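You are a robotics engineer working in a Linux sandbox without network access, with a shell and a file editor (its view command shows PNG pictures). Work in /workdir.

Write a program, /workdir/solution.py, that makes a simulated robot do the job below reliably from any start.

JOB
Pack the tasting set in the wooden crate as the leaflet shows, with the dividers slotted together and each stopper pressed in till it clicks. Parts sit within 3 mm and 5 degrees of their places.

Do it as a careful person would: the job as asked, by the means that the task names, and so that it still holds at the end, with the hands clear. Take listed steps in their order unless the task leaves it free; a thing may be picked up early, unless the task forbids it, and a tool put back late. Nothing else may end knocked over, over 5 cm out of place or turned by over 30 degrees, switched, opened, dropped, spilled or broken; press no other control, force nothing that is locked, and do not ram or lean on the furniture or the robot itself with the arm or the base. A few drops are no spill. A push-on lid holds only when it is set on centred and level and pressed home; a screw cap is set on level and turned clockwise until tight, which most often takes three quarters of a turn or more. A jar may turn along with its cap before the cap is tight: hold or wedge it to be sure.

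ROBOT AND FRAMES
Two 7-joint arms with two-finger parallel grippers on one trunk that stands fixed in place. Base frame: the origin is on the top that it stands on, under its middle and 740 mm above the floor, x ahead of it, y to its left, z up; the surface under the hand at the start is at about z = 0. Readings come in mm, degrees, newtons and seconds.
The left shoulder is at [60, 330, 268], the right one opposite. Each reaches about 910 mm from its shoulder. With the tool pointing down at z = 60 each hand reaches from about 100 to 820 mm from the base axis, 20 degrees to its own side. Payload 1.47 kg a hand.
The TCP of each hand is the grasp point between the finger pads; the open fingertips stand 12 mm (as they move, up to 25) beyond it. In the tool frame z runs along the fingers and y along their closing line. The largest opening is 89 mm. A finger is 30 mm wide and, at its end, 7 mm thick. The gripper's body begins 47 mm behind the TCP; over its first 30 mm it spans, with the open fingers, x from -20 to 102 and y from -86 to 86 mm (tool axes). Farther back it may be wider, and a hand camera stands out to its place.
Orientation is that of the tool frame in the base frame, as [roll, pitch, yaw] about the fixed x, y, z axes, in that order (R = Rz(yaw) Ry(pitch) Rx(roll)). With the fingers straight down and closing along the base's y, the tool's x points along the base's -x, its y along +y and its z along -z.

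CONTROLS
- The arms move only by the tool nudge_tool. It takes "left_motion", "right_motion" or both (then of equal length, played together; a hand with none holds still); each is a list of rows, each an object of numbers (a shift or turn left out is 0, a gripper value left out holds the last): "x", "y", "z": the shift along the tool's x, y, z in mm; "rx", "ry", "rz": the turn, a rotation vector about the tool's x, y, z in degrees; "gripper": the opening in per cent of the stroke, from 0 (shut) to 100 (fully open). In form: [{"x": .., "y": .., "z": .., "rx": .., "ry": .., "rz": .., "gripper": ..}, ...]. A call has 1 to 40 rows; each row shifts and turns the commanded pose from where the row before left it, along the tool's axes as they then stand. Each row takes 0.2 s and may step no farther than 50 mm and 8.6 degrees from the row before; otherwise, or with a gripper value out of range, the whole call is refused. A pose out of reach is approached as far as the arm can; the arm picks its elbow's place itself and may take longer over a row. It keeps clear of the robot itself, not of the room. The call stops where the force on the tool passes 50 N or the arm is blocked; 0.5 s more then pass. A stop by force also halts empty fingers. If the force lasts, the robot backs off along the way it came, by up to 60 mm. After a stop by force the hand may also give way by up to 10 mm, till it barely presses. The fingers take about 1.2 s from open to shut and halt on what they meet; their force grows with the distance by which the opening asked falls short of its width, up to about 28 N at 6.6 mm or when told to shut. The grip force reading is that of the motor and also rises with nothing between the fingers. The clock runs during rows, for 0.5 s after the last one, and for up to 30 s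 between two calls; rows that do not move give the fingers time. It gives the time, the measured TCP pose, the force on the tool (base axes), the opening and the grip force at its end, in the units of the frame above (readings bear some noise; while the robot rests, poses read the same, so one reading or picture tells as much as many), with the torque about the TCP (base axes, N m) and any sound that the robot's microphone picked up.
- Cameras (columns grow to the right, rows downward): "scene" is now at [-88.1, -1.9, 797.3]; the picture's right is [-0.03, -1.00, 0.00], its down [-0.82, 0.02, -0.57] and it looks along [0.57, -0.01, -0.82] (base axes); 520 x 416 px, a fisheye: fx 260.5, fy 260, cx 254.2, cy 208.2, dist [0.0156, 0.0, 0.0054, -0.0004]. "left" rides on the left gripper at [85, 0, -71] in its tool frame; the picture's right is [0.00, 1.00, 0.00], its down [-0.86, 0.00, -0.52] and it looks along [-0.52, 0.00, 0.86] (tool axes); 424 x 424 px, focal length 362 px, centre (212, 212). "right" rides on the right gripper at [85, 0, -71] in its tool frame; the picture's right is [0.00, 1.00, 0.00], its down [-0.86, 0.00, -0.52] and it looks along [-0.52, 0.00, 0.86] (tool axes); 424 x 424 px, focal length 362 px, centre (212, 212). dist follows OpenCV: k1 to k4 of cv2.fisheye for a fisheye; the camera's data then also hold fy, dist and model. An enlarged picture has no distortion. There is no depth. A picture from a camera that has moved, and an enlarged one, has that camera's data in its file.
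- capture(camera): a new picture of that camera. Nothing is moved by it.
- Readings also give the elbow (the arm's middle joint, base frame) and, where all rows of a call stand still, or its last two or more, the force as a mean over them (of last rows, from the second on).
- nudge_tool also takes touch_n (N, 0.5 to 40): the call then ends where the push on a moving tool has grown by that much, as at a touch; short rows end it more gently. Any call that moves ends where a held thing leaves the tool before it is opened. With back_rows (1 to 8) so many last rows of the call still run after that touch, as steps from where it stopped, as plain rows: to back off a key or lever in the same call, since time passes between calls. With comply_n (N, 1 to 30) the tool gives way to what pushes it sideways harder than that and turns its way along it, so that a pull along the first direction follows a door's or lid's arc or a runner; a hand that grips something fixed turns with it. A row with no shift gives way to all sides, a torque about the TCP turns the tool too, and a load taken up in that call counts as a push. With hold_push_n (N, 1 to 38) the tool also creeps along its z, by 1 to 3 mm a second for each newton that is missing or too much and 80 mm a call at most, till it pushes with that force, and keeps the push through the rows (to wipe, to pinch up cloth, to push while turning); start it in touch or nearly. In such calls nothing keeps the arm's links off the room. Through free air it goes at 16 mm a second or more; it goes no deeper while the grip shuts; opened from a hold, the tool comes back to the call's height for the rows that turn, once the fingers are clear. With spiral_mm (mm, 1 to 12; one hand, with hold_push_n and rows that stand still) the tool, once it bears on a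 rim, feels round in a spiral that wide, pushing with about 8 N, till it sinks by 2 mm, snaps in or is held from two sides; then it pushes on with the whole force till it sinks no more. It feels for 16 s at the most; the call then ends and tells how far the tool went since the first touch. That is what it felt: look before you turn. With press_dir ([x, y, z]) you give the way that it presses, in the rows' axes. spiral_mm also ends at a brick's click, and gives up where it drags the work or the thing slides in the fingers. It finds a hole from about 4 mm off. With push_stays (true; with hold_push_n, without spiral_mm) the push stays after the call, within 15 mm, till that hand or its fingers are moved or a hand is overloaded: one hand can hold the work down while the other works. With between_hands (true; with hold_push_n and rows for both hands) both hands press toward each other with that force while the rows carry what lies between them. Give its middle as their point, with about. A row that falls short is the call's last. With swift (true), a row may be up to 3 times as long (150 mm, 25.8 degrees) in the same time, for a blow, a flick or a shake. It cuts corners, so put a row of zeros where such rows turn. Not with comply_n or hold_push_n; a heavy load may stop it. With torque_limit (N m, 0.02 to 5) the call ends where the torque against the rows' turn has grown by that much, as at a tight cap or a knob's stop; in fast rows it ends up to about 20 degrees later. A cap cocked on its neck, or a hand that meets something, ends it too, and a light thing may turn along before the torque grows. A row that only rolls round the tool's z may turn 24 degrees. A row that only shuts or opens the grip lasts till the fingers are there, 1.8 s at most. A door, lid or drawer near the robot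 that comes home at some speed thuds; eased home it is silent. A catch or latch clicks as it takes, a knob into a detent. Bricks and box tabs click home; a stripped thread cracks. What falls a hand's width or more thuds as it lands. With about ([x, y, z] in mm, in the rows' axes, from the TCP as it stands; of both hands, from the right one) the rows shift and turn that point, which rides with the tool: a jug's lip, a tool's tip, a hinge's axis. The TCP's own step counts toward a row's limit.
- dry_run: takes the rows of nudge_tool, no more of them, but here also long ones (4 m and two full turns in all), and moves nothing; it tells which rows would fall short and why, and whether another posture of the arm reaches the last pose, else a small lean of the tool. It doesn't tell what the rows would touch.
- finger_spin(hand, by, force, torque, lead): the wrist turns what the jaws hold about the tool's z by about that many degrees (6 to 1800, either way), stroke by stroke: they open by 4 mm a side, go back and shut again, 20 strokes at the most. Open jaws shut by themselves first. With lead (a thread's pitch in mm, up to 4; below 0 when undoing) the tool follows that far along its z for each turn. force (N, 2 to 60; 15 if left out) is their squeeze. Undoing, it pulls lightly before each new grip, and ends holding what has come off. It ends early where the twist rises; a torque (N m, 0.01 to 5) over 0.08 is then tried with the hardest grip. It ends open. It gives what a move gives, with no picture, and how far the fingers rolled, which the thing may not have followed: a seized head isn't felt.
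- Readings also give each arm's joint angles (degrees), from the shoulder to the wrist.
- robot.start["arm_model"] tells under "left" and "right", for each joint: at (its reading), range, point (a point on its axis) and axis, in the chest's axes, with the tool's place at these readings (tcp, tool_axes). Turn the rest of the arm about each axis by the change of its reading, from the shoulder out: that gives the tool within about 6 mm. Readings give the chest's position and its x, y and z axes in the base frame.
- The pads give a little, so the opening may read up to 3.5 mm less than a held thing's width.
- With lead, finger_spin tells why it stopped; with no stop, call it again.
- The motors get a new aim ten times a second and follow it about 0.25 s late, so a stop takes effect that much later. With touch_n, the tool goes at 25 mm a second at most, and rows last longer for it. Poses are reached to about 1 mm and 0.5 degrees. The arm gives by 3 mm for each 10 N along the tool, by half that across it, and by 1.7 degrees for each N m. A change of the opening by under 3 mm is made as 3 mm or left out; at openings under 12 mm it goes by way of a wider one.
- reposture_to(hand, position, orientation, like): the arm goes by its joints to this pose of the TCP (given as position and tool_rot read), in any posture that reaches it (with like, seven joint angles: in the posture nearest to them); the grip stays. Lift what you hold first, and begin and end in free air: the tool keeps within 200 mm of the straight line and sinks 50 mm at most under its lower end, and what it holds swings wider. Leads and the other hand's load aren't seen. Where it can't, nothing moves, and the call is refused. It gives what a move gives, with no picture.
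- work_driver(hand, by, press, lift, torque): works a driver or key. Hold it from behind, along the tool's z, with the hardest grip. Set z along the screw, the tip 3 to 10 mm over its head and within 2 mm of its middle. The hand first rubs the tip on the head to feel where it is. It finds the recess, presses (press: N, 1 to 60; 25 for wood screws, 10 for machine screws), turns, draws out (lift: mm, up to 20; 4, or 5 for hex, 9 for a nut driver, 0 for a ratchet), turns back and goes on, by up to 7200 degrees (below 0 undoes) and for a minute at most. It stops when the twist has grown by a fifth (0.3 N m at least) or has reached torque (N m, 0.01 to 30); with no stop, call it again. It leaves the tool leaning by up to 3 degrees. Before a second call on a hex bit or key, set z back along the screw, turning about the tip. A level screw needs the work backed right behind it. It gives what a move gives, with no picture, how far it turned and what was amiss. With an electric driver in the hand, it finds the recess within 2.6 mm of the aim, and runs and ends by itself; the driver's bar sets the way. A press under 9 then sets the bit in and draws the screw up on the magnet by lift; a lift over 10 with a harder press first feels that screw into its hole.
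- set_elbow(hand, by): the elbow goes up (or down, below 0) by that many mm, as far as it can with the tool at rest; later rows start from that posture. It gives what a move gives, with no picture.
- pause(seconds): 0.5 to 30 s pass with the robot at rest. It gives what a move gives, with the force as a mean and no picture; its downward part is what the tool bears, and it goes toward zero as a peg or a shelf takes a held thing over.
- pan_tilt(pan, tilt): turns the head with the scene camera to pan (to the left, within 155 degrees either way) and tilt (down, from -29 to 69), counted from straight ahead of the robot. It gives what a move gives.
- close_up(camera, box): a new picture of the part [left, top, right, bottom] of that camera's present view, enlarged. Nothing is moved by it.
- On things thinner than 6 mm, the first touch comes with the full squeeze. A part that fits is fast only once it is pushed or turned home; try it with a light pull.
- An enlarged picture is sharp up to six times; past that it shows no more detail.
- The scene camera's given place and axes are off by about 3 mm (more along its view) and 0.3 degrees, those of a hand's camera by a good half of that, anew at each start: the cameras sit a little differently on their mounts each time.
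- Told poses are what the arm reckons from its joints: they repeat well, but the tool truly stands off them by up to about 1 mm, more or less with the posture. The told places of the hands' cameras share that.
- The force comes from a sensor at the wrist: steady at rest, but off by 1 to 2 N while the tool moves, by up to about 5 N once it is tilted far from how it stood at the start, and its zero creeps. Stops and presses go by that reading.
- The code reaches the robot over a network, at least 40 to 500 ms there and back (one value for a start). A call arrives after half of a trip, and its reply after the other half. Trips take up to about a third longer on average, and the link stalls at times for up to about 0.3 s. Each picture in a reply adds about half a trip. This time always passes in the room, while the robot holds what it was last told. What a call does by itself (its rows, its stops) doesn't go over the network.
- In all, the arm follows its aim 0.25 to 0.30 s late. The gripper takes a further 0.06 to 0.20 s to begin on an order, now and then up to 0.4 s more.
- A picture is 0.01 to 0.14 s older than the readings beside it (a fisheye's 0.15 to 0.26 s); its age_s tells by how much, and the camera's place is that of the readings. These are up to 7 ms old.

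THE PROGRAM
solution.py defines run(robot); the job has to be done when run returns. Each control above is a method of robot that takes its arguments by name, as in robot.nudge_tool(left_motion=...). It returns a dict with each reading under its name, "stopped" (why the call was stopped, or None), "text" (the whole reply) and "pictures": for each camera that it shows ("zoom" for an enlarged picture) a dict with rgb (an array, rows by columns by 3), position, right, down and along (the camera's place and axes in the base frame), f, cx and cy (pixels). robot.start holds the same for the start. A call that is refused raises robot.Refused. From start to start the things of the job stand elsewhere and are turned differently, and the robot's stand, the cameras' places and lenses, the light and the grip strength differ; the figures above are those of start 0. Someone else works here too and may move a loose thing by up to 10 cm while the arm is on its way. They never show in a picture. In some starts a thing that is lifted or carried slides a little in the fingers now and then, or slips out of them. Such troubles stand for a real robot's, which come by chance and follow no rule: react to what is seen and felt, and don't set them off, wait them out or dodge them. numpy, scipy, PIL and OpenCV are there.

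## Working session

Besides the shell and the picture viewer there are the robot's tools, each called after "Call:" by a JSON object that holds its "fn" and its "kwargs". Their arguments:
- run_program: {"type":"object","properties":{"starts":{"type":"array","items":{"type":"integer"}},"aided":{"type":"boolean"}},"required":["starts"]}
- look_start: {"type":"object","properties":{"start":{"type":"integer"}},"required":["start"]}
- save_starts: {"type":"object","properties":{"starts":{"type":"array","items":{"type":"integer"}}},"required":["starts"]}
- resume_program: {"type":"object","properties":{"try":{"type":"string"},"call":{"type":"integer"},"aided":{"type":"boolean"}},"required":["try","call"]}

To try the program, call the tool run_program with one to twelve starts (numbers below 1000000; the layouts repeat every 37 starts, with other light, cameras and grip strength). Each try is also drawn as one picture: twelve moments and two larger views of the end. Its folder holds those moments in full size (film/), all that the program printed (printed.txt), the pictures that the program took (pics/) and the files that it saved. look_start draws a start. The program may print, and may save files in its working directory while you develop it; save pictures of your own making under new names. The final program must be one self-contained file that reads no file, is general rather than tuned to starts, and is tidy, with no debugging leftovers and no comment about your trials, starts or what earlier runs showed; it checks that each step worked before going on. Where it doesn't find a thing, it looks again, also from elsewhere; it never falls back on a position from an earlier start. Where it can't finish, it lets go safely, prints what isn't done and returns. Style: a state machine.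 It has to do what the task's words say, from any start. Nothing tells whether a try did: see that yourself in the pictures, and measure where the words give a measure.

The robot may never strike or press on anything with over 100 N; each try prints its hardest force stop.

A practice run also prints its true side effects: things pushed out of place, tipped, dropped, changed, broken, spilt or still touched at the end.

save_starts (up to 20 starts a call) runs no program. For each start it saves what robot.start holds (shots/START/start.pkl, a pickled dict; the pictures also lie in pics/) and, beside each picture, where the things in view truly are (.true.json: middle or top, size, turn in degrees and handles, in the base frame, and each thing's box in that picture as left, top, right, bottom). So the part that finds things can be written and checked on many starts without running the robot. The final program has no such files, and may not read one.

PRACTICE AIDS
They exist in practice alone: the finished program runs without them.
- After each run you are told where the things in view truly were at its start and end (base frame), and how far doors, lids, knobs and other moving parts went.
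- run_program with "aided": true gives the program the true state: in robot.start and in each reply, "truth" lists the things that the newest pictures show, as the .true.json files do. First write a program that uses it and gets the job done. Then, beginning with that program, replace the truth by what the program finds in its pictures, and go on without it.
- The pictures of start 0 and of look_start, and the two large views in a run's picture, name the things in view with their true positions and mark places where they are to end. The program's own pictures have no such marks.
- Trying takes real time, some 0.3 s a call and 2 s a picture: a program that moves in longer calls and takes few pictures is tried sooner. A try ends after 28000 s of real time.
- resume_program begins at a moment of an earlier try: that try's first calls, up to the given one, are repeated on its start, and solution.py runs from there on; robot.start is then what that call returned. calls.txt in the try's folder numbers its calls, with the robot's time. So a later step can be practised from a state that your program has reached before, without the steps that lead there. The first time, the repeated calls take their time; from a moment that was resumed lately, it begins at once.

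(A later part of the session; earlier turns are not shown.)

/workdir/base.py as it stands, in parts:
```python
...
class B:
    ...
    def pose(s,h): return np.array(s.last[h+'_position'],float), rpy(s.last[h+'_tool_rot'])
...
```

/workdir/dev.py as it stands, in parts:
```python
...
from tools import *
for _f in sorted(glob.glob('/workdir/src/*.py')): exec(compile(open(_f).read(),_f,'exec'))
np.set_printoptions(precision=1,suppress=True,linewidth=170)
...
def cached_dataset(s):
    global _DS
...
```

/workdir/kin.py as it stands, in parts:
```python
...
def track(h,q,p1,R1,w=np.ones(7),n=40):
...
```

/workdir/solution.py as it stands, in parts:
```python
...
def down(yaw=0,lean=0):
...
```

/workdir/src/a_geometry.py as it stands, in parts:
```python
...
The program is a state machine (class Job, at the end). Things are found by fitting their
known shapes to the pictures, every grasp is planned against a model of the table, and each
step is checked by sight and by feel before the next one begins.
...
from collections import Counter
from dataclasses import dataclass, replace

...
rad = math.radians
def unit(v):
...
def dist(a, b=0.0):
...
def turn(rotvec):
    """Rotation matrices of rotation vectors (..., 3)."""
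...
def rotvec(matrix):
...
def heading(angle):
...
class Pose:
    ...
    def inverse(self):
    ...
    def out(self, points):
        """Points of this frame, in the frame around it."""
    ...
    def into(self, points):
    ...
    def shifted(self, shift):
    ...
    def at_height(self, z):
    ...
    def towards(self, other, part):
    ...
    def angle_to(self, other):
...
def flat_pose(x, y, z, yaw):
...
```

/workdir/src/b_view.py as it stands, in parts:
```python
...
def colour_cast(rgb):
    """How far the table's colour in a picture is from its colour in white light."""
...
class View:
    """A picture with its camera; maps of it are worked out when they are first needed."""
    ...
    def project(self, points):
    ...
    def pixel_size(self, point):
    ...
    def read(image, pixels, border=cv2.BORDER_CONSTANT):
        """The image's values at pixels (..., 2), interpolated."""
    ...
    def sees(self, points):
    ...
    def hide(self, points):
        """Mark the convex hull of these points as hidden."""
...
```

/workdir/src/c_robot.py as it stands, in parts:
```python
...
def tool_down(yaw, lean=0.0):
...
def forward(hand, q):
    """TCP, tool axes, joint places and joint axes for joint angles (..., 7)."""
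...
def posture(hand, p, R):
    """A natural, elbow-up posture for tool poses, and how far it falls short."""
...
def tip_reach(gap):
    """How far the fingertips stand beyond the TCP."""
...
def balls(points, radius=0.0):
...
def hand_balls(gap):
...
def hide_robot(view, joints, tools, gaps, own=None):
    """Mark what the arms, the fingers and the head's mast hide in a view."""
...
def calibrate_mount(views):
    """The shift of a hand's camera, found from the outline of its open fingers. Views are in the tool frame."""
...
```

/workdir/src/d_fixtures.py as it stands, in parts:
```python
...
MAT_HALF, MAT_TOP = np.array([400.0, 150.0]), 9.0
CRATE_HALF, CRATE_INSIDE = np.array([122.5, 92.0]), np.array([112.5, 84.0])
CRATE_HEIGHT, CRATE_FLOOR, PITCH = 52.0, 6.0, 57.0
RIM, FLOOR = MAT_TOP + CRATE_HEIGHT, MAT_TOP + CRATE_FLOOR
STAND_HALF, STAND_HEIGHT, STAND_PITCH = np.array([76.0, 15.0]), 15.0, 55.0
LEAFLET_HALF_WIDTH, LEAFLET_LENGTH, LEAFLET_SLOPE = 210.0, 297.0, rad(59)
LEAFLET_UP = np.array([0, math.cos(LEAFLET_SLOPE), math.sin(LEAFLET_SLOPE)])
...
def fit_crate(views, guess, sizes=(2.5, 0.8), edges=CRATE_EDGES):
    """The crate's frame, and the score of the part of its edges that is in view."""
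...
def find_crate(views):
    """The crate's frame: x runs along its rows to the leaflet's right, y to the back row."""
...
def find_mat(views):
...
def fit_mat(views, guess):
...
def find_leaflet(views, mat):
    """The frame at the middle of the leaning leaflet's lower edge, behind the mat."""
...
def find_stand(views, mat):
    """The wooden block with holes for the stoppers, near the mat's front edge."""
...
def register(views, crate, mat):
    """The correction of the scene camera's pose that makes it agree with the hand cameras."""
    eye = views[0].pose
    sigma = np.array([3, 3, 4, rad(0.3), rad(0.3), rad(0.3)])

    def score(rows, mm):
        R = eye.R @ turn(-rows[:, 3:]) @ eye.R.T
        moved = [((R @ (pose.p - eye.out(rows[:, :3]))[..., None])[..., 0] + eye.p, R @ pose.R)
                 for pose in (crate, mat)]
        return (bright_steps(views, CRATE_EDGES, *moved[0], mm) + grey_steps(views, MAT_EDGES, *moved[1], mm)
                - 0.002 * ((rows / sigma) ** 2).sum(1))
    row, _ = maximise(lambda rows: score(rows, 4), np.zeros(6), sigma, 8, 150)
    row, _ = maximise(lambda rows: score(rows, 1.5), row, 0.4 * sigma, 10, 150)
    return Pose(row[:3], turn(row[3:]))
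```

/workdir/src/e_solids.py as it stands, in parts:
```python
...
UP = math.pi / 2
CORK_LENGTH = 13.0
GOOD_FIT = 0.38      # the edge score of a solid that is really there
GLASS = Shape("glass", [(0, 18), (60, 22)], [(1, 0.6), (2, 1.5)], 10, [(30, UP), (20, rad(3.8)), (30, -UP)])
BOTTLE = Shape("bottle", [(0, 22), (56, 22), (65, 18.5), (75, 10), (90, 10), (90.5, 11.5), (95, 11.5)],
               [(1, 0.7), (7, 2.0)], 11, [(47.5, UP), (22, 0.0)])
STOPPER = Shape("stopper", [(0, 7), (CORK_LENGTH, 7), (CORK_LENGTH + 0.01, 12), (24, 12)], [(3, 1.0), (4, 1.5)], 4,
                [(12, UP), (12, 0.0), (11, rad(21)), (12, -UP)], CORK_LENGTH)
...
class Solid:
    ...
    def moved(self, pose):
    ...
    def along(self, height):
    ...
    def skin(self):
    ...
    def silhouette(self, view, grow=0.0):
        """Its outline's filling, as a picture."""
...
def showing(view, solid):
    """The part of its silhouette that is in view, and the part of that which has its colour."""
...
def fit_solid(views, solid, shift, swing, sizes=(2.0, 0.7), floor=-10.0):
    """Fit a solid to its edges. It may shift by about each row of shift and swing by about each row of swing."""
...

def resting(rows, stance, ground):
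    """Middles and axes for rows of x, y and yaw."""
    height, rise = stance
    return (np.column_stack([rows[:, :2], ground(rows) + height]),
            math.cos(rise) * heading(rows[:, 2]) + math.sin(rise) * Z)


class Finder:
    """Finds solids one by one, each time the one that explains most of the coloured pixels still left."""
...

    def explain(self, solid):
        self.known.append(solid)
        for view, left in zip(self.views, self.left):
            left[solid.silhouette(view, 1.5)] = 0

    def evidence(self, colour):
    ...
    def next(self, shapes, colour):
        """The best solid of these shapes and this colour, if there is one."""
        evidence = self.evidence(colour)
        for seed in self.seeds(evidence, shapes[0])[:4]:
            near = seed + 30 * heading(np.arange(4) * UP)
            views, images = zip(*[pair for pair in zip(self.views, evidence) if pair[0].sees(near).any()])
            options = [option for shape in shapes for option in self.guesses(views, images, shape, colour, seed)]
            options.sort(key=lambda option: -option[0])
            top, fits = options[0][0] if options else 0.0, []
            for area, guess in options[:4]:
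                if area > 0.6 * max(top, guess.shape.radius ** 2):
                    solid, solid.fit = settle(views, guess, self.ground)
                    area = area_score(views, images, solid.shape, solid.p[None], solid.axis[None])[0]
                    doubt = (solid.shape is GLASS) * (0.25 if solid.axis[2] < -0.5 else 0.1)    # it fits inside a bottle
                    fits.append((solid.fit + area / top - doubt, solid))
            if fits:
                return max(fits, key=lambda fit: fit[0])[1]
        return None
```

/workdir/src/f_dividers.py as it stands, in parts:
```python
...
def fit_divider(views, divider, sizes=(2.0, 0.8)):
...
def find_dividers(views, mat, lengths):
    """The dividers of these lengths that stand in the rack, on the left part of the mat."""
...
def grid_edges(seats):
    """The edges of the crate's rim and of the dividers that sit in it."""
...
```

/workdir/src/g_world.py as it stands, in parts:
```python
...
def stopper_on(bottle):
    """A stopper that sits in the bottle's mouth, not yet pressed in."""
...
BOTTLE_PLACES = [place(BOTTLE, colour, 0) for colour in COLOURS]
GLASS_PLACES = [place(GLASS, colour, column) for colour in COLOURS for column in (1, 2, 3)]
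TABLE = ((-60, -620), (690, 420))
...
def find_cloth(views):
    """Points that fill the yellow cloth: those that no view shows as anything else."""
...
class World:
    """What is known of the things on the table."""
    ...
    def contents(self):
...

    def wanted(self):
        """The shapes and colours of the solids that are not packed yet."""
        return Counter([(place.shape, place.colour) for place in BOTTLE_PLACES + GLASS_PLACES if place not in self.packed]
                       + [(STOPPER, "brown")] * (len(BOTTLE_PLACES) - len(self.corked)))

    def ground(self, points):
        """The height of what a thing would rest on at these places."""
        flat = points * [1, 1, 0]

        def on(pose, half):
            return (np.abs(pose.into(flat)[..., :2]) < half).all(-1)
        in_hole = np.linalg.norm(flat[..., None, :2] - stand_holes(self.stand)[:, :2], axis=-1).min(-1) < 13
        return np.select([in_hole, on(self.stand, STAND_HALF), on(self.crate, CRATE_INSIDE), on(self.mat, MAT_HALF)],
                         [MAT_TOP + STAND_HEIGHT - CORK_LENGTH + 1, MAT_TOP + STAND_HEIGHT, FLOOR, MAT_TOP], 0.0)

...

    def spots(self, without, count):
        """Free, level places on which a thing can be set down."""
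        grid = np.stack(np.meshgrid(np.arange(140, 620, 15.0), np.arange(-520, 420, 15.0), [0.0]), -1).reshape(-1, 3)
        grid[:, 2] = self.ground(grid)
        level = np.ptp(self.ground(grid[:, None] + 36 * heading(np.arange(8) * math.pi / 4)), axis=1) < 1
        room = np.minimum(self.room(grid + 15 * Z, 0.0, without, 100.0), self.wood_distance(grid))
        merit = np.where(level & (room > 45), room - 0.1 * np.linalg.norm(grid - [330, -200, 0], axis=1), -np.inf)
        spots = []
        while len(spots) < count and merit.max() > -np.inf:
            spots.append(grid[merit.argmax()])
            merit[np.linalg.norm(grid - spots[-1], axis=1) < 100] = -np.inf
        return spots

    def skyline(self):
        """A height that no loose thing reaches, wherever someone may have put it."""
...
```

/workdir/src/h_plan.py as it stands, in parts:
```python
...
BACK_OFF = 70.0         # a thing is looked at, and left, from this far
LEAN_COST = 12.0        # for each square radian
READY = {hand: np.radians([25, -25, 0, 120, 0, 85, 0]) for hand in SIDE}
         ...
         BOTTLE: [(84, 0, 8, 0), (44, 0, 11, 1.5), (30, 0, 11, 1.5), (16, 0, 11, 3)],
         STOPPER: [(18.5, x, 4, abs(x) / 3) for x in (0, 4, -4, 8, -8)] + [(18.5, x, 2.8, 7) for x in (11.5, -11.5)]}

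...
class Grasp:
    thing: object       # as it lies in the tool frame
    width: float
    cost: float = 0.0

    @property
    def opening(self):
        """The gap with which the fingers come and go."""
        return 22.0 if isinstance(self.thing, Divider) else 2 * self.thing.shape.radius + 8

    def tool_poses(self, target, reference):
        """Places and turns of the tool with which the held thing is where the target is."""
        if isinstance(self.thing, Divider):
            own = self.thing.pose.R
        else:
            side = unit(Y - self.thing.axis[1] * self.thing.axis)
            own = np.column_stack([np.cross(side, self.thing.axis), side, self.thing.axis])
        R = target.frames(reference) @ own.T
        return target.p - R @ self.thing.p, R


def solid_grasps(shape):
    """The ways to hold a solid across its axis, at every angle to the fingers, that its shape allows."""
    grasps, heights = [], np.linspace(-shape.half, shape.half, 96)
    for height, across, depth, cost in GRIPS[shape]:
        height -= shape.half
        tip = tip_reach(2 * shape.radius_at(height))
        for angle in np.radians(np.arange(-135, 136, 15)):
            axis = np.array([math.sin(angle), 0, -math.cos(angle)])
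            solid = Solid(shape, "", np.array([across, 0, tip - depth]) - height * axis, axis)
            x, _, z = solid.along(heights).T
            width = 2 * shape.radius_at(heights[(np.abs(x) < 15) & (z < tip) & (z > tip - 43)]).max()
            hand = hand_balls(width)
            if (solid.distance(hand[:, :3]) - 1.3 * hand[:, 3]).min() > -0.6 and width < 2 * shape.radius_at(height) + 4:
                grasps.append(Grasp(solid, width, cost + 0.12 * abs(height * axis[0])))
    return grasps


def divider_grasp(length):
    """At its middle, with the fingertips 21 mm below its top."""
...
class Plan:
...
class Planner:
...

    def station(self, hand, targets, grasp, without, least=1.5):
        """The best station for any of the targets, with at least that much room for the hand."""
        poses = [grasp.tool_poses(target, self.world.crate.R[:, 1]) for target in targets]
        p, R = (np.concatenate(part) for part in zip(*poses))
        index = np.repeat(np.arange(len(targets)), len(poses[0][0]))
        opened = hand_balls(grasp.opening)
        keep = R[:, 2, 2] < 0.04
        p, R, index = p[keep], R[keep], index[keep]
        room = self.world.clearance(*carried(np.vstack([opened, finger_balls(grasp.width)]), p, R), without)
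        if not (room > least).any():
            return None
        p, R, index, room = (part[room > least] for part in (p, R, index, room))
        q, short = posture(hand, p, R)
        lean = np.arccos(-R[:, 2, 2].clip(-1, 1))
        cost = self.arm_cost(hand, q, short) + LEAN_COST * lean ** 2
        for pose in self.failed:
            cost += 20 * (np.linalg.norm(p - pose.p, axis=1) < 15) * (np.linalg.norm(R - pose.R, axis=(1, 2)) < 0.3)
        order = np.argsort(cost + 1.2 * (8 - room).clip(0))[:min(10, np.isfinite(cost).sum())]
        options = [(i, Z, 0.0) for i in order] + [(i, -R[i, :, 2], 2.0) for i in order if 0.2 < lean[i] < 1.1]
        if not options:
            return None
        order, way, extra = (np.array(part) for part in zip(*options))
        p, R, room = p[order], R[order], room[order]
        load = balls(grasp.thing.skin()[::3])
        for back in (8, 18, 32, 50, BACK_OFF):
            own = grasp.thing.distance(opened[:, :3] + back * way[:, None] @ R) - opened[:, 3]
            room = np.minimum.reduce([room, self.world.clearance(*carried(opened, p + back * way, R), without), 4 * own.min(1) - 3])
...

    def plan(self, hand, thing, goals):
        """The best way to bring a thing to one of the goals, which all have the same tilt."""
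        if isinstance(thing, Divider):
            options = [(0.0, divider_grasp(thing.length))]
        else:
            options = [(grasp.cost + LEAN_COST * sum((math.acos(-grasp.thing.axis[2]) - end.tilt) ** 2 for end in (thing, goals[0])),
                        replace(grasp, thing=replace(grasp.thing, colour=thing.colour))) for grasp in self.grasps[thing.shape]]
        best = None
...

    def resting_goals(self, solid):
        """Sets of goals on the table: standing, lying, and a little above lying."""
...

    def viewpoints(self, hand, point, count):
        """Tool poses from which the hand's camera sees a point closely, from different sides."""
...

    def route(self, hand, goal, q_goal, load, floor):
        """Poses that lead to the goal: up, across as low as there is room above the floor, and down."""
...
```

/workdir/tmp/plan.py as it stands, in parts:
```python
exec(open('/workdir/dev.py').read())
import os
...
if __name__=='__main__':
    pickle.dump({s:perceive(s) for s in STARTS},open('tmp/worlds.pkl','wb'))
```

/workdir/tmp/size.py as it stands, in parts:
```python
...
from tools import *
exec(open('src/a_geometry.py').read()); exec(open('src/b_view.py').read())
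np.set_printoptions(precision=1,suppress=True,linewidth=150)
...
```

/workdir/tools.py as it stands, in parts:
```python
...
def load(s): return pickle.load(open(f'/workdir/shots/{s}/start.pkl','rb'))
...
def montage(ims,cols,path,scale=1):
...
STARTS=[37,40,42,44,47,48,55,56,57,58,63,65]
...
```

```bash
cd /workdir && cat > tmp/plan2.py <<'E'
exec(open('/workdir/dev.py').read())
WS=pickle.load(open('tmp/worlds.pkl','rb'))
SH={x.name:x for x in (GLASS,BOTTLE,STOPPER)}
class FakeArms:
    def __init__(s): s.q={h:READY[h].copy() for h in SIDE}
    def joints(s,h): return s.q[h]
    def tool(s,h): return Pose(*forward(h,s.q[h])[:2])
def world(s):
    W=World(); d=WS[s]
    for k in ('crate','mat','stand','leaflet'): setattr(W,k,Pose(*d[k]))
    W.rack=W.mat@flat_pose(-262,0,9,0); W.cloth=cKDTree(d['cloth']); W.loose=[Solid(SH[a],b,p,ax,f) for a,b,p,ax,f in d['loose']]; W.seated=DIVIDER_SEATS
    return W
def desc(pl): return '%s b%.0f w%.0f c%.0f/%.0f/%.0f lean %.0f/%.0f%s'%(pl.hand[0],np.degrees(math.atan2(pl.grasp.thing.axis[0],-pl.grasp.thing.axis[2])),pl.grasp.width,pl.grasp.cost,pl.pick.cost,pl.put.cost,*[np.degrees(np.arccos(-x.pose.R[2,2].clip(-1,1))) for x in (pl.pick,pl.put)],'' if pl.pick.way[2]>.999 else ' along')
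for s in map(int,sys.argv[1:]) if len(sys.argv)>1 else STARTS:
    W=world(s); A=FakeArms(); PL=Planner(W,A); t00=time.time(); log=[]
    for shape in (BOTTLE,STOPPER,GLASS):
        for it in range(14):
            todo=sorted([x for x in W.loose if x.shape is shape],key=lambda x:(round(x.tilt,1),-x.p[1]))
            if not todo: break
            def goal(x):
                if shape is STOPPER:
                    pl=next(p for p in BOTTLE_PLACES if p not in W.corked); g=stopper_on(pl.moved(W.crate)); return pl,replace(g,p=g.p+5*Z)
                pl=next(p for p in BOTTLE_PLACES+GLASS_PLACES if p not in W.packed and p.shape is shape and p.colour==x.colour); g=pl.moved(W.crate); return pl,replace(g,p=g.p+Z)
            t0=time.time(); plan=None
            for x in todo:
                for h in ('right','left'):
                    pl,g=goal(x); plan=PL.plan(h,x,[g]); kind='direct'
                    if not plan:
                        for k,gs in enumerate(PL.resting_goals(x)):
                            plan=PL.plan(h,x,gs); kind='stage%d'%k
                            if plan: break
                    if plan: break
                if plan: break
            if not plan: log.append('NOPLAN %s'%[(str(x),x.p,x.axis) for x in todo]); W.loose=[x for x in W.loose if x not in todo]; break
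            h=plan.hand; t1=time.time()
            r1=PL.route(h,plan.pick.above,plan.pick.q,hand_balls(plan.grasp.opening),W.skyline()); A.q[h]=plan.pick.q
            W.loose.remove(x)
            r2=PL.route(h,plan.put.above,plan.put.q,np.vstack([hand_balls(plan.grasp.width),balls(plan.grasp.thing.skin()[::3])]),W.skyline()); A.q[h]=plan.put.q
            if kind!='direct': W.loose.append(replace(plan.put.target,p=plan.put.target.p-Z*[1,1,5,10][int(kind[-1])]))
            elif shape is STOPPER: W.corked.add(pl)
            else: W.packed[pl]=pl
            if kind!='direct' or plan.cost>14 or not r1 or not r2 or x.tilt>.3 or len(sys.argv)>1:
                log.append('%s %s t%.0f %s %s r%s/%s t%.1f+%.1f'%(x,x.p.round(),np.degrees(x.tilt),kind,desc(plan),r1 and int(max(p.p[2] for p in r1)),r2 and int(max(p.p[2] for p in r2)),t1-t0,time.time()-t1))
    print(s,'t %.0f'%(time.time()-t00)); print('\n'.join('   '+l for l in log),flush=True)
E
python3 tmp/plan2.py 37
```

```text
37 t 14
   orange bottle [ 234. -249.   56.] t0 direct r b-15 w23 c1/3/2 lean 15/15 r356/212 t0.1+0.0
   blue bottle [ 310. -264.   56.] t0 direct r b0 w23 c0/3/0 lean 0/0 r186/212 t0.1+0.0
   green bottle [ 385. -265.   56.] t0 direct r b0 w23 c0/1/0 lean 0/0 r186/186 t0.1+0.0
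   stopper [141.  56.  12.] t0 direct r b0 w24 c0/1/1 lean 0/0 r186/212 t0.1+0.0
   stopper [197.  33.  21.] t0 direct r b-15 w24 c3/3/3 lean 15/15 r212/213 t0.6+0.0
   NOPLAN [('stopper', array([97.1,  7.8, 12.7]), array([ 0.2, -0.9,  0.4]))]
   green glass [315. -35.  39.] t0 direct r b0 w44 c0/1/1 lean 0/0 r213/157 t0.1+0.0
   orange glass [396. -42.  39.] t0 direct r b0 w44 c0/0/5 lean 0/0 r157/157 t0.4+0.0
   green glass [ 80. -60.  30.] t0 direct r b0 w44 c0/4/1 lean 0/0 r173/223 t0.1+0.0
   blue glass [ 182. -101.   39.] t0 direct r b0 w44 c0/4/5 lean 0/0 r157/168 t0.4+0.0
   green glass [ 395. -106.   39.] t0 direct r b0 w44 c0/1/1 lean 0/0 r157/157 t0.1+0.0
   blue glass [ 274. -108.   39.] t0 direct r b0 w44 c0/0/5 lean 0/0 r157/157 t0.2+0.0
   orange glass [  25. -165.   30.] t0 stage0 r b-30 w44 c1/6/4 lean 30/30 rNone/392 t1.3+0.1
   orange glass [ 200. -115.   39.] t0 direct r b0 w44 c0/5/5 lean 0/0 r150/157 t0.3+0.0
   orange glass [ 308. -171.   39.] t0 direct r b0 w44 c0/1/5 lean 0/0 r157/157 t0.3+0.0
   blue glass [ 364. -172.   39.] t0 direct r b0 w44 c0/0/5 lean 0/0 r157/157 t0.2+0.0
```

```bash
cd /workdir && sed -i 's/plan.cost>14 or/plan.cost>18 or/' tmp/plan2.py && python3 tmp/plan2.py
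```

```text
37 t 15
   NOPLAN [('stopper', array([97.1,  7.8, 12.7]), array([ 0.2, -0.9,  0.4]))]
   orange glass [  25. -165.   30.] t0 stage0 r b-30 w44 c1/6/4 lean 30/30 rNone/392 t1.3+0.1
40 t 16
   stopper [ 187. -102.   11.] t89 direct r b90 w24 c8/4/32 lean 15/90 r212/203 t1.1+0.0
   NOPLAN [('stopper', array([162.9, -51.6,  12. ]), array([ 0.,  0., -1.]))]
   blue glass [ 136. -165.   30.] t0 stage0 r b15 w44 c1/7/2 lean 15/15 r157/169 t1.4+0.0
   green glass [ 165. -212.   18.] t87 stage1 r b-120 w44 c3/12/5 lean 33/34 r157/115 t2.0+0.0
   green glass [ 562. -258.   19.] t88 stage1 r b90 w42 c1/7/4 lean 15/15 r115/156 t1.9+0.0
   green glass [ 275. -205.   29.] t86 stage0 r b45 w44 c2/8/8 lean 41/45 r110/133 t1.6+0.0
   green glass [ 380. -295.   29.] t86 stage0 r b-45 w44 c2/7/8 lean 41/45 r157/133 t1.3+0.0
42 t 10
   green bottle [ 571. -253.   22.] t89 stage0 r b75 w44 c4/1/22 lean 14/75 r186/None t1.1+0.2
   stopper [221.  36.  21.] t67 direct r b-45 w24 c1/6/14 lean 22/45 r212/206 t1.6+0.0
   green glass [ 111. -214.   30.] t0 stage0 r b-30 w44 c1/6/3 lean 30/30 r157/149 t1.6+0.0
   orange glass [159. -99.  18.] t88 stage0 r b60 w44 c2/14/15 lean 28/60 rNone/None t1.7+0.4
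44 t 17
   blue bottle [ 412. -350.   23.] t88 stage1 r b90 w44 c7/6/1 lean 15/0 along r186/146 t3.0+0.0
   blue bottle [ 590. -265.   22.] t90 direct r b-30 w23 c2/16/4 lean 60/30 r150/211 t0.3+0.2
   orange bottle [ 206. -341.   19.] t89 stage1 l b90 w44 c2/1/1 lean 1/0 r356/114 t5.2+0.0
   orange bottle [ 365. -235.   31.] t90 stage0 r b-45 w44 c2/10/8 lean 45/45 r184/131 t1.0+0.0
   blue glass [ 118. -104.   30.] t0 stage0 r b-15 w44 c1/2/1 lean 15/15 r157/150 t1.4+0.0
   orange glass [ 118. -222.   30.] t0 stage0 r b-30 w44 c1/7/4 lean 30/30 r157/149 t1.5+0.0
   green glass [ 561. -144.   19.] t83 stage0 r b75 w42 c1/6/22 lean 8/75 r157/113 t1.3+0.0
47 t 9
   blue bottle [ 327. -397.   25.] t86 stage0 r b75 w44 c4/8/22 lean 11/75 r186/None t1.6+0.2
   blue glass [  84. -117.   30.] t0 stage0 r b15 w44 c1/3/1 lean 15/15 r157/150 t1.4+0.0
   orange glass [  23. -185.   30.] t0 stage0 r b-30 w44 c1/6/4 lean 30/30 r364/298 t1.5+0.2
   blue glass [ 518. -301.   19.] t86 stage0 r b60 w42 c1/4/15 lean 26/60 r157/110 t1.0+0.0
48 t 33
   orange bottle [ 298. -445.   27.] t82 stage1 r b75 w44 c7/6/2 lean 16/15 along r186/146 t2.9+0.0
   blue bottle [ 374. -444.   25.] t87 stage0 r b75 w44 c4/8/23 lean 12/75 r137/152 t1.5+0.0
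   orange bottle [ 515. -400.   22.] t90 direct r b-30 w23 c2/14/4 lean 60/30 r186/222 t0.3+0.0
   NOPLAN [('stopper', array([219.1,  33.4,  23.4]), array([ 0.8, -0.2,  0.5])), ('stopper', array([220.1,  92.4,  26.1]), array([ 0.7, -0.7,  0.1]))]
   blue glass [ 178. -162.   30.] t0 stage0 r b-15 w44 c1/3/2 lean 15/15 r157/168 t2.0+0.0
   orange glass [ 125. -240.   30.] t0 stage0 r b-30 w44 c1/10/4 lean 30/30 r157/149 t1.2+0.0
   green glass [ 207. -326.   39.] t0 stage0 r b-30 w44 c1/5/4 lean 30/30 r157/135 t1.2+0.0
   blue glass [ 554. -272.   19.] t86 stage0 r b75 w42 c1/1/22 lean 11/75 r211/108 t1.1+0.0
55 t 29
   blue bottle [ 327. -432.   27.] t81 stage0 r b75 w44 c4/5/22 lean 6/75 r356/152 t1.9+0.0
   orange bottle [ 185. -436.   18.] t87 stage1 l b105 w44 c2/7/2 lean 18/15 r356/None t4.0+0.2
   orange bottle [ 200. -415.   22.] t90 stage1 r b-120 w44 c3/10/4 lean 30/30 r186/145 t1.7+0.0
   orange bottle [155. 185.  22.] t90 stage0 r b-45 w44 c2/9/8 lean 45/45 r148/168 t1.1+0.0
   green bottle [ 467. -444.   22.] t90 stage0 r b45 w44 c2/15/8 lean 45/45 along r186/134 t1.4+0.0
   NOPLAN [('stopper', array([225.6, -30.3,  24.4]), array([0.1, 0.8, 0.6]))]
   orange glass [ 148. -264.   30.] t0 stage0 r b-30 w44 c1/11/4 lean 30/30 r157/149 t1.1+0.0
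   green glass [ 245. -283.   39.] t0 stage0 r b15 w44 c1/4/1 lean 15/15 r157/150 t1.8+0.0
   blue glass [ 557. -342.   20.] t86 stage0 r b75 w42 c1/2/24 lean 11/75 r157/None t0.9+0.2
56 t 12
   green bottle [ 497. -425.   21.] t87 direct r b-30 w23 c2/14/4 lean 57/30 r186/212 t0.2+0.1
   orange bottle [ 272. -426.   21.] t88 stage0 r b75 w44 c2/7/23 lean 13/75 r184/128 t2.1+0.0
   stopper [228.  92.  27.] t66 direct r b-75 w24 c8/7/23 lean 9/75 r212/208 t1.0+0.0
   blue glass [ 121. -189.   30.] t0 stage0 r b-30 w44 c1/5/4 lean 30/30 r157/149 t1.4+0.0
   green glass [ 172. -213.   19.] t83 stage1 r b-120 w44 c2/8/4 lean 37/34 r157/112 t2.1+0.0
   green glass [ 335. -205.   29.] t86 stage0 r b75 w44 c3/6/23 lean 19/75 r116/139 t1.8+0.0
57 t 8
   orange bottle [ 143. -223.   20.] t91 stage1 r b-120 w44 c6/14/4 lean 29/30 r186/111 t1.7+0.0
   orange bottle [ 515. -310.   22.] t90 stage0 r b-45 w44 c2/9/8 lean 45/45 r148/131 t1.1+0.0
   stopper [222.  32.  19.] t18 direct r b0 w24 c0/5/1 lean 18/0 along r212/212 t0.7+0.0
   orange glass [  99. -185.   30.] t0 stage0 r b-30 w44 c1/5/4 lean 30/30 r157/135 t1.2+0.0
58 t 26
   green bottle [ 515. -381.   22.] t91 stage0 r b60 w44 c2/4/15 lean 31/60 r356/277 t4.3+0.1
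   orange bottle [ 216. -475.   22.] t89 stage0 r b75 w44 c2/8/23 lean 14/75 r186/163 t4.7+0.0
   NOPLAN [('blue bottle', array([ 515. , -288.4,   21.8]), array([1. , 0.1, 0. ]))]
   stopper [172.  41.  26.] t59 direct r b-60 w24 c8/6/15 lean 1/60 r211/212 t1.0+0.0
   stopper [ 187. -116.   19.] t66 direct r b-75 w24 c3/13/21 lean 17/75 r212/204 t1.0+0.0
   blue glass [  91. -211.   30.] t0 stage0 r b-30 w44 c1/7/4 lean 30/30 r157/167 t1.4+0.0
   orange glass [ 220. -253.   39.] t0 stage0 r b15 w44 c1/8/1 lean 15/15 r157/150 t1.6+0.0
   orange glass [ 295. -317.   39.] t0 stage0 r b-15 w44 c1/2/1 lean 15/15 r157/150 t1.7+0.0
   green glass [ 211. -337.   39.] t0 stage0 r b-30 w44 c1/5/4 lean 30/30 r157/135 t1.3+0.0
   green glass [ 230. -250.   39.] t0 stage0 r b-15 w44 c1/4/1 lean 15/15 r149/150 t1.9+0.0
63 t 8
   blue bottle [ 565. -341.   21.] t88 stage0 r b75 w44 c4/1/22 lean 13/75 r247/116 t1.0+0.0
   blue glass [ 177. -193.   30.] t0 stage0 r b15 w44 c1/7/1 lean 15/15 r157/169 t1.5+0.0
   orange glass [  56. -230.   30.] t0 stage0 r b-45 w43 c1/9/8 lean 45/45 r157/138 t0.9+0.0
   green glass [ 270. -269.   39.] t0 stage0 r b-15 w44 c1/2/1 lean 15/15 r149/167 t1.3+0.0
65 t 14
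   green bottle [ 561. -174.   22.] t90 stage0 r b75 w44 c4/1/22 lean 15/75 r212/116 t1.2+0.0
   stopper [132.  60.  12.] t67 direct r b-45 w24 c3/10/14 lean 25/45 r212/200 t1.9+0.0
   NOPLAN [('stopper', array([169.2,  54.7,  12. ]), array([ 0.,  0., -1.]))]
   green glass [ 155. -139.   30.] t0 stage0 r b-15 w44 c1/3/1 lean 15/15 r157/150 t1.4+0.0
   blue glass [ 444. -318.   21.] t84 stage0 r b-45 w43 c1/10/8 lean 39/45 r157/119 t1.4+0.0
```

```bash
cd /workdir && cat > tmp/t.py <<'E'
exec(open('/workdir/dev.py').read())
WS=pickle.load(open('tmp/worlds.pkl','rb'))
ims=[]
for s,pts in ((48,[(219,33,23),(220,92,26)]),(55,[(225,-30,24)]),(56,[(228,92,27)]),(58,[(172,41,26)]),(37,[(97,8,13)])):
    V=cached_dataset(s); print(s,WS[s]['stand'][0],WS[s]['crate'][0])
    for p in pts:
        for n in ('B','C','K','SL'):
            v=V[n]; u=v.project(np.array(p,float)); w=45/v.pixel_size(np.array(p,float))
            M=np.array([[w/140,0,u[0]-w],[0,w/140,u[1]-w]]); ims.append(cv2.warpAffine(v.rgb,M,(280,280),flags=cv2.WARP_INVERSE_MAP|cv2.INTER_CUBIC))
montage([ims[4*i+j] for j in range(4) for i in range(6)],6,'tmp/m.png')
E
python3 tmp/t.py
```

```text
48 [226.6  30.6   9. ] [364.6  31.1   9. ]
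55 [227.5  29.7   9. ] [365.6  30.1   9. ]
56 [227.3  31.2   9. ] [364.4  31.7   9. ]
58 [177.  -18.8   9. ] [313.9 -18.4   9. ]
37 [179.4 128.7   9. ] [316.8 129.7   9. ]
```

View /workdir/tmp/m.png

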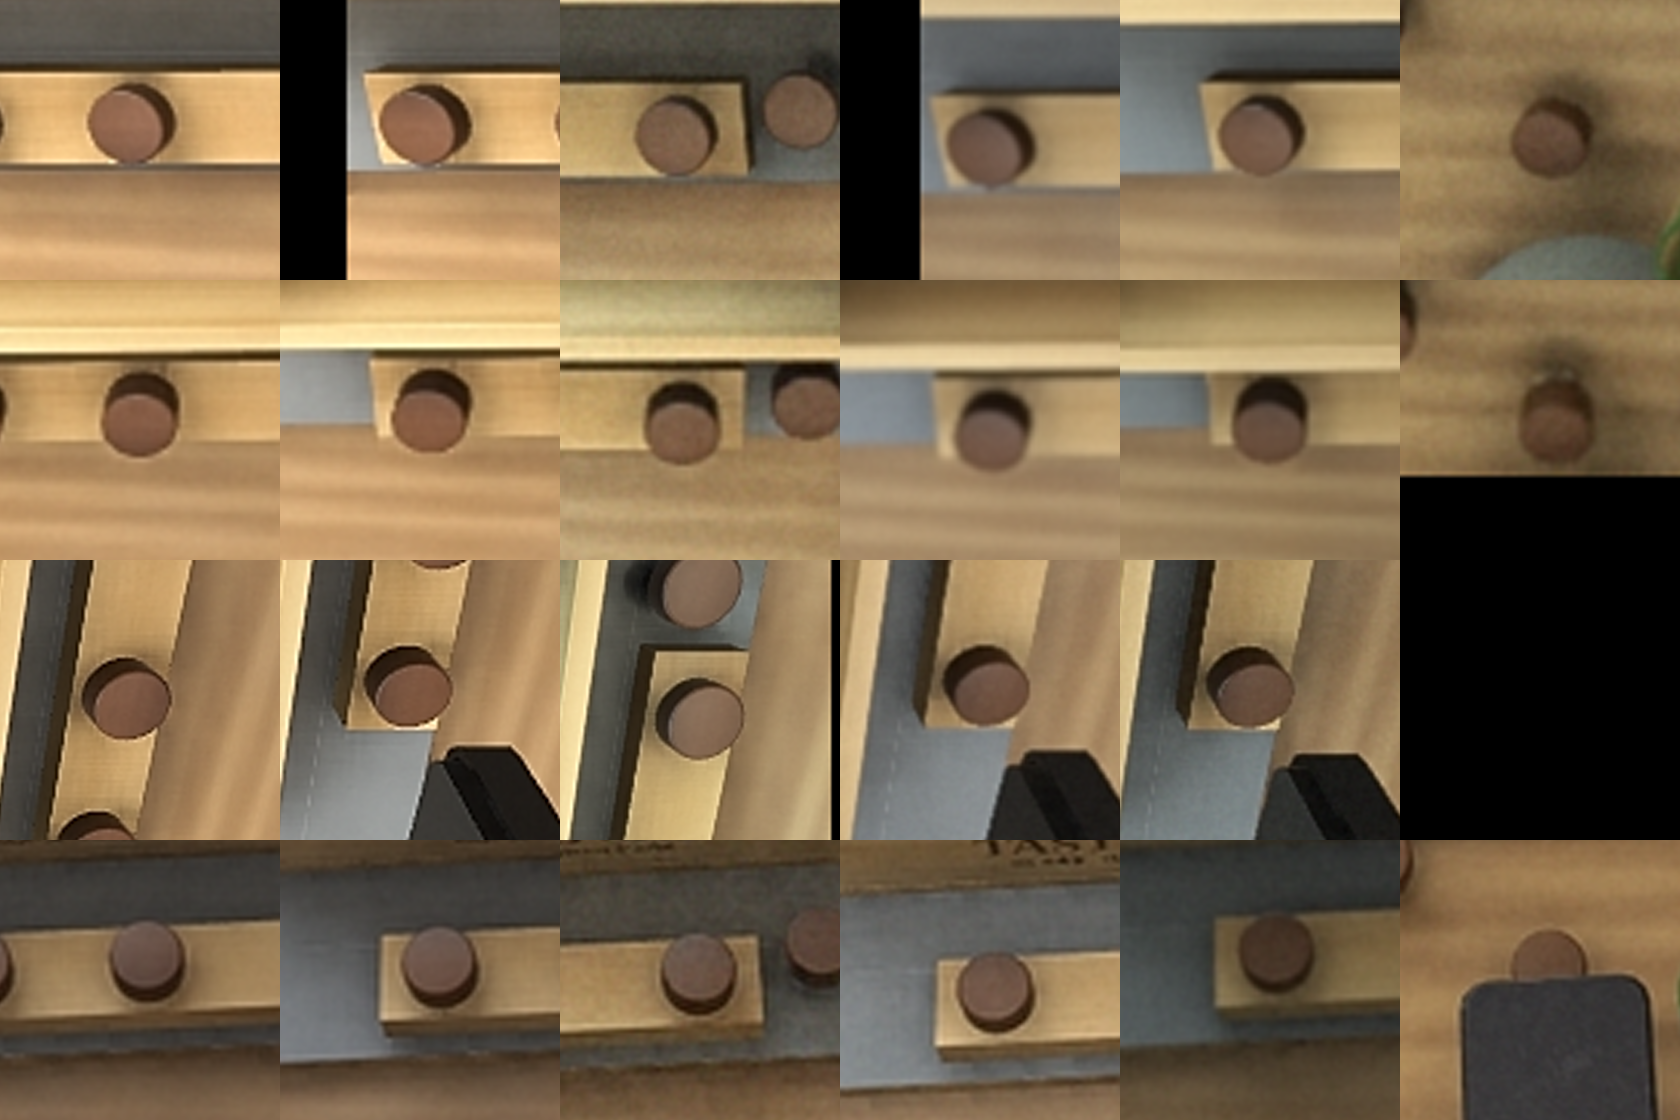

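```bash
cd /workdir && cat > src/i_arm.py <<'E'


# ---------------------------------------------------------------- arms and cameras

class Trouble(Exception):
    """A step didn't go as planned."""


GIVE = 1.2      # N for each mm that the tool is sent into something firm


def as_step(change):
    return dict(zip(("x", "y", "z", "rx", "ry", "rz"), map(float, [*change.p, *np.degrees(rotvec(change.R))])))


def steps_along(start, poses, mm, degrees=8.0):
    """Rows that lead through the poses, with a rest at each sharp corner."""
    rows, direction = [], None
    for pose in poses:
        shift = pose.p - start.p
        if dist(shift) > 5:
            if direction is not None and unit(shift) @ direction < 0.7:
                rows += [{}, {}]
            direction = unit(shift)
        count = math.ceil(max(dist(shift) / mm, start.angle_to(pose) / rad(degrees)) - 1e-6)
        way = [start.towards(pose, part) for part in np.linspace(0, 1, count + 1)]
        rows += [as_step(a.inverse() @ b) for a, b in zip(way, way[1:])]
        start = pose
    return rows


class Arms:
    def __init__(self, robot):
        self.robot, self.readings = robot, robot.start

    def tool(self, hand):
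        return Pose(np.array(self.readings[f"{hand}_position"], float),
                    Rotation.from_euler("xyz", self.readings[f"{hand}_tool_rot"], degrees=True).as_matrix())

    def joints(self, hand):
        return np.radians(self.readings[f"{hand}_joint angles"])

    def gap(self, hand):
        return self.readings[f"{hand}_finger_gap"]

    def push(self, hand):
        """The upward force on the tool."""
        return self.readings[f"{hand}_wrist_force"][2]

    def play(self, hand, rows, touch=None):
        """Run rows; tells whether a touch ended them."""
        for first in range(0, len(rows), 40):
            self.readings = self.robot.nudge_tool(**{f"{hand}_motion": rows[first:first + 40]}, **({"touch_n": touch} if touch else {}))
            stop = self.readings["stopped"]
            if stop and touch and "as much as was asked" in stop:
                return True
            if stop:
                raise Trouble(stop)
        return False

    def can_follow(self, hand, poses):
        picks = np.unique(np.r_[0, 1, np.linspace(0, len(poses) - 1, 36).astype(int), len(poses) - 2].clip(0, len(poses) - 1))
        rows = steps_along(self.tool(hand), [poses[i] for i in picks], 4000, 170)
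        rows = [row for row in rows if row]
        return not rows or "every row is in reach" in self.robot.dry_run(**{f"{hand}_motion": rows})["text"]

    def move(self, hand, poses, mm=45.0, touch=None, gap=None):
        rows = steps_along(self.tool(hand), poses, mm) + [{}]
        if gap is not None:
            rows[0] = dict(rows[0], gripper=100 * gap / STROKE)
        return self.play(hand, rows, touch)

    def reach(self, hand, pose, touch=None):
        """Make up what the tool is short of a pose, and come to rest."""
        for _ in range(3):
            tool = self.tool(hand)
            if dist(tool.p, pose.p) < 0.5 and tool.angle_to(pose) < rad(0.35):
                return False
            if self.move(hand, [pose], 25.0, touch):
                return True
        if dist(self.tool(hand).p, pose.p) > 3:
            raise Trouble("the arm falls short")
        return False

    def shift(self, hand, shifts):
        """Shift the tool's aim, which lies beyond the tool while that bears on something."""
        R = self.tool(hand).R
        self.play(hand, [as_step(Pose(shift @ R, np.eye(3))) for shift in shifts] + [{}])

    def grip(self, hand, gap):
        self.play(hand, [{"gripper": 100 * gap / STROKE}, {}, {}])

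    def rest(self):
        self.readings = self.robot.pause(seconds=0.5)

    def reposture(self, hand, q):
        p, R = forward(hand, q)[:2]
        self.readings = self.robot.reposture_to(hand=hand, position=p.tolist(), like=np.degrees(q).tolist(),
                                                orientation=Rotation.from_matrix(R).as_euler("xyz", degrees=True).tolist())


@dataclass
class Shot:
    """A picture, and how the arms stood."""
    camera: str
    picture: dict
    joints: dict
    tools: dict
    gaps: dict


class Eyes:
    def __init__(self, robot, arms):
        self.robot, self.arms = robot, arms
        self.plain = dict(robot.start["pictures"])       # each camera's last picture that was not enlarged
        self.casts = {camera: np.zeros(2) for camera in self.plain}
        self.mounts = {hand: arms.tool(hand).inverse() @ View(self.plain[hand]).pose for hand in SIDE}
        self.correction = Pose(np.zeros(3), np.eye(3))   # of the scene camera

    def turn_head(self, pan, tilt):
        self.arms.readings = self.robot.pan_tilt(pan=pan, tilt=tilt)
        self.arms.rest()
        self.shoot("scene")

    def shoot(self, camera, at=None, half=0.0):
        """Take a picture; with a point, an enlarged one that reaches about that far around it."""
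        if at is None:
            picture = self.plain[camera] = self.robot.capture(camera=camera)["pictures"][camera]
        else:
            plain = View(self.plain[camera])
            if camera in SIDE:
                plain.pose = self.arms.tool(camera) @ self.mounts[camera]
            size = np.array(plain.free.shape[::-1], float)
            reach = min(half * plain.f / dist(at, plain.pose.p), size.min() / 2)
            centre = plain.project(at).clip(reach, size - reach)
            picture = self.robot.close_up(camera=camera, box=[*map(float, centre - reach), *map(float, centre + reach)])["pictures"]["zoom"]
        return Shot(camera, picture, *({hand: read(hand) for hand in SIDE} for read in (self.arms.joints, self.arms.tool, self.arms.gap)))

    def develop(self, shot):
        view = View(shot.picture, self.casts[shot.camera])
        view.pose = shot.tools[shot.camera] @ self.mounts[shot.camera] if shot.camera in SIDE else self.correction @ view.pose
        hide_robot(view, shot.joints, shot.tools, shot.gaps, shot.camera)
        return view

    def look(self, camera, at=None, half=0.0):
        return self.develop(self.shoot(camera, at, half))

    def calibrate(self, shots):
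        """Learn a camera's colour cast and, for a hand with open fingers, its true place; gives the views."""
        camera = shots[0].camera
        self.casts[camera] = np.median([colour_cast(shot.picture["rgb"]) for shot in shots], axis=0)
        if camera in SIDE:
            views = [View(shot.picture, self.casts[camera]) for shot in shots]
            for view in views:
                view.pose = self.mounts[camera]
            self.mounts[camera] = self.mounts[camera].shifted(calibrate_mount(views)[0])
        return [self.develop(shot) for shot in shots]
E
cat > src/j_job.py <<'E'


# ---------------------------------------------------------------- the job

def camera_pose(x, y, z, yaw, dip):
    """The tool pose with the hand's camera at this place, looking that way (in degrees)."""
    R = tool_down(rad(yaw), rad(dip) - CAMERA_DIP)
    return Pose(np.array([x, y, z]) - R @ CAMERA_AT, R)


PARKED = {"left": Pose(np.array([200.0, 560, 330]), tool_down(rad(40))),
          "right": Pose(np.array([200.0, -580, 350]), tool_down(rad(-130)))}
HEAD_POSES = [(-3, 62), (-15, 55), (12, 68)]
TOURS = [[camera_pose(*row) for row in rows] for rows in (
    [(220, -600, 430, 90, 65), (620, -330, 430, 180, 68), (540, -20, 430, 180, 72), (330, 130, 430, 180, 68),
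     (330, -130, 430, 180, 68), (400, -420, 430, 180, 72)],
    [(480, -560, 430, 120, 66), (330, -330, 430, -10, 64), (330, -20, 430, -20, 62), (260, 230, 430, -90, 62),
     (200, -120, 430, -110, 64)])]
CRATE_FIT = 0.25        # the score of a crate that is really there
CENTRED = 2.0           # a solid farther than this from its place is set in again
MOST_TROUBLES, MOST_TRIES, MOST_STATES = 20, 7, 900


class Job:
    """The state machine. Each state is a method that gives the next one."""

    def __init__(self, robot):
        self.robot, self.world, self.arms = robot, World(), Arms(robot)
        self.eyes, self.planner = Eyes(robot, self.arms), Planner(self.world, self.arms)
        self.hand = None        # the one at work; the other is parked
        self.plan = None
        self.place = None       # where in the crate the plan leads, if it does
        self.grasp = None       # how a thing is held, if one is
        self.exit = None        # the pose to back off to, while the fingers are among things
        self.tries = Counter()
        self.troubles = 0
        self.reviewed = False

    def run(self):
        state = self.begin
        for _ in range(MOST_STATES):
            try:
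                state = state()
            except (Trouble, self.robot.Refused) as trouble:
                print(f"Trouble in state {state.__name__}: {trouble}")
                self.troubles += 1
                state = self.recover if self.troubles < MOST_TROUBLES else None
            if state is None:
                break
        self.finish()

    # ------------------------------------------------------------ moving

    def travel(self, pose, q=None, gap=None, floor=None):
        hand, arms = self.hand, self.arms
        load = hand_balls(max(arms.gap(hand), gap or 0))
        if self.grasp:
            load = np.vstack([load, balls(self.grasp.thing.skin()[::2], 1.0)])
        if q is None:
            q = posture(hand, pose.p, pose.R)[0]
        for attempt in range(2):
            path = self.planner.route(hand, pose, q, load, floor or self.world.skyline())
            if path and arms.can_follow(hand, path):
                arms.move(hand, path, 35.0 if self.grasp else 45.0, gap=gap)
                arms.reach(hand, pose)
                return arms.rest()
            if attempt == 0:
                arms.move(hand, [arms.tool(hand).at_height(max(arms.tool(hand).p[2], 330))])
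                arms.reposture(hand, READY[hand])
        self.planner.failed.append(pose.shifted(-BACK_OFF * Z))
        raise Trouble("no way leads there")

    def use(self, hand):
        if self.hand not in (None, hand):
            self.travel(PARKED[self.hand], gap=STROKE)
        self.hand = hand

    def is_at(self, pose):
        tool = self.arms.tool(self.hand)
        return dist(tool.p, pose.p) < 14 and tool.angle_to(pose) < rad(18)

    def go_in(self, station, pose, touch=5.0):
        """Go from a station's backed-off pose to a pose on its way; tells whether something was felt before."""
        hand, arms = self.hand, self.arms
        if not arms.can_follow(hand, [station.above, station.pose, pose]):
            self.planner.failed.append(station.pose)
            raise Trouble("the arm can't go in there")
        arms.reach(hand, station.above)
        self.exit = station.above
        return arms.move(hand, [pose], 10.0, touch) or arms.reach(hand, pose, touch)

    def lower(self, station, sink, touch=4.0):
        """Go down till something is felt, about sink below a station; gives how far above that it was."""
        hand, arms = self.hand, self.arms
        seat, unloaded = station.pose.shifted(-sink * Z), arms.push(hand)
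        if self.go_in(station, station.pose.shifted(4 * Z), touch) or arms.move(hand, [seat.shifted(-4 * Z)], 2.0, touch):
            arms.rest()
            height = arms.tool(hand).p[2] - seat.p[2]
            arms.shift(hand, [max(arms.push(hand) - unloaded - 1, 0) / GIVE * Z])
            return height
        return arms.tool(hand).p[2] - seat.p[2]

    def back_off(self):
        if self.exit is not None:
            self.arms.move(self.hand, [self.exit], 18.0)
            self.arms.reach(self.hand, self.exit)
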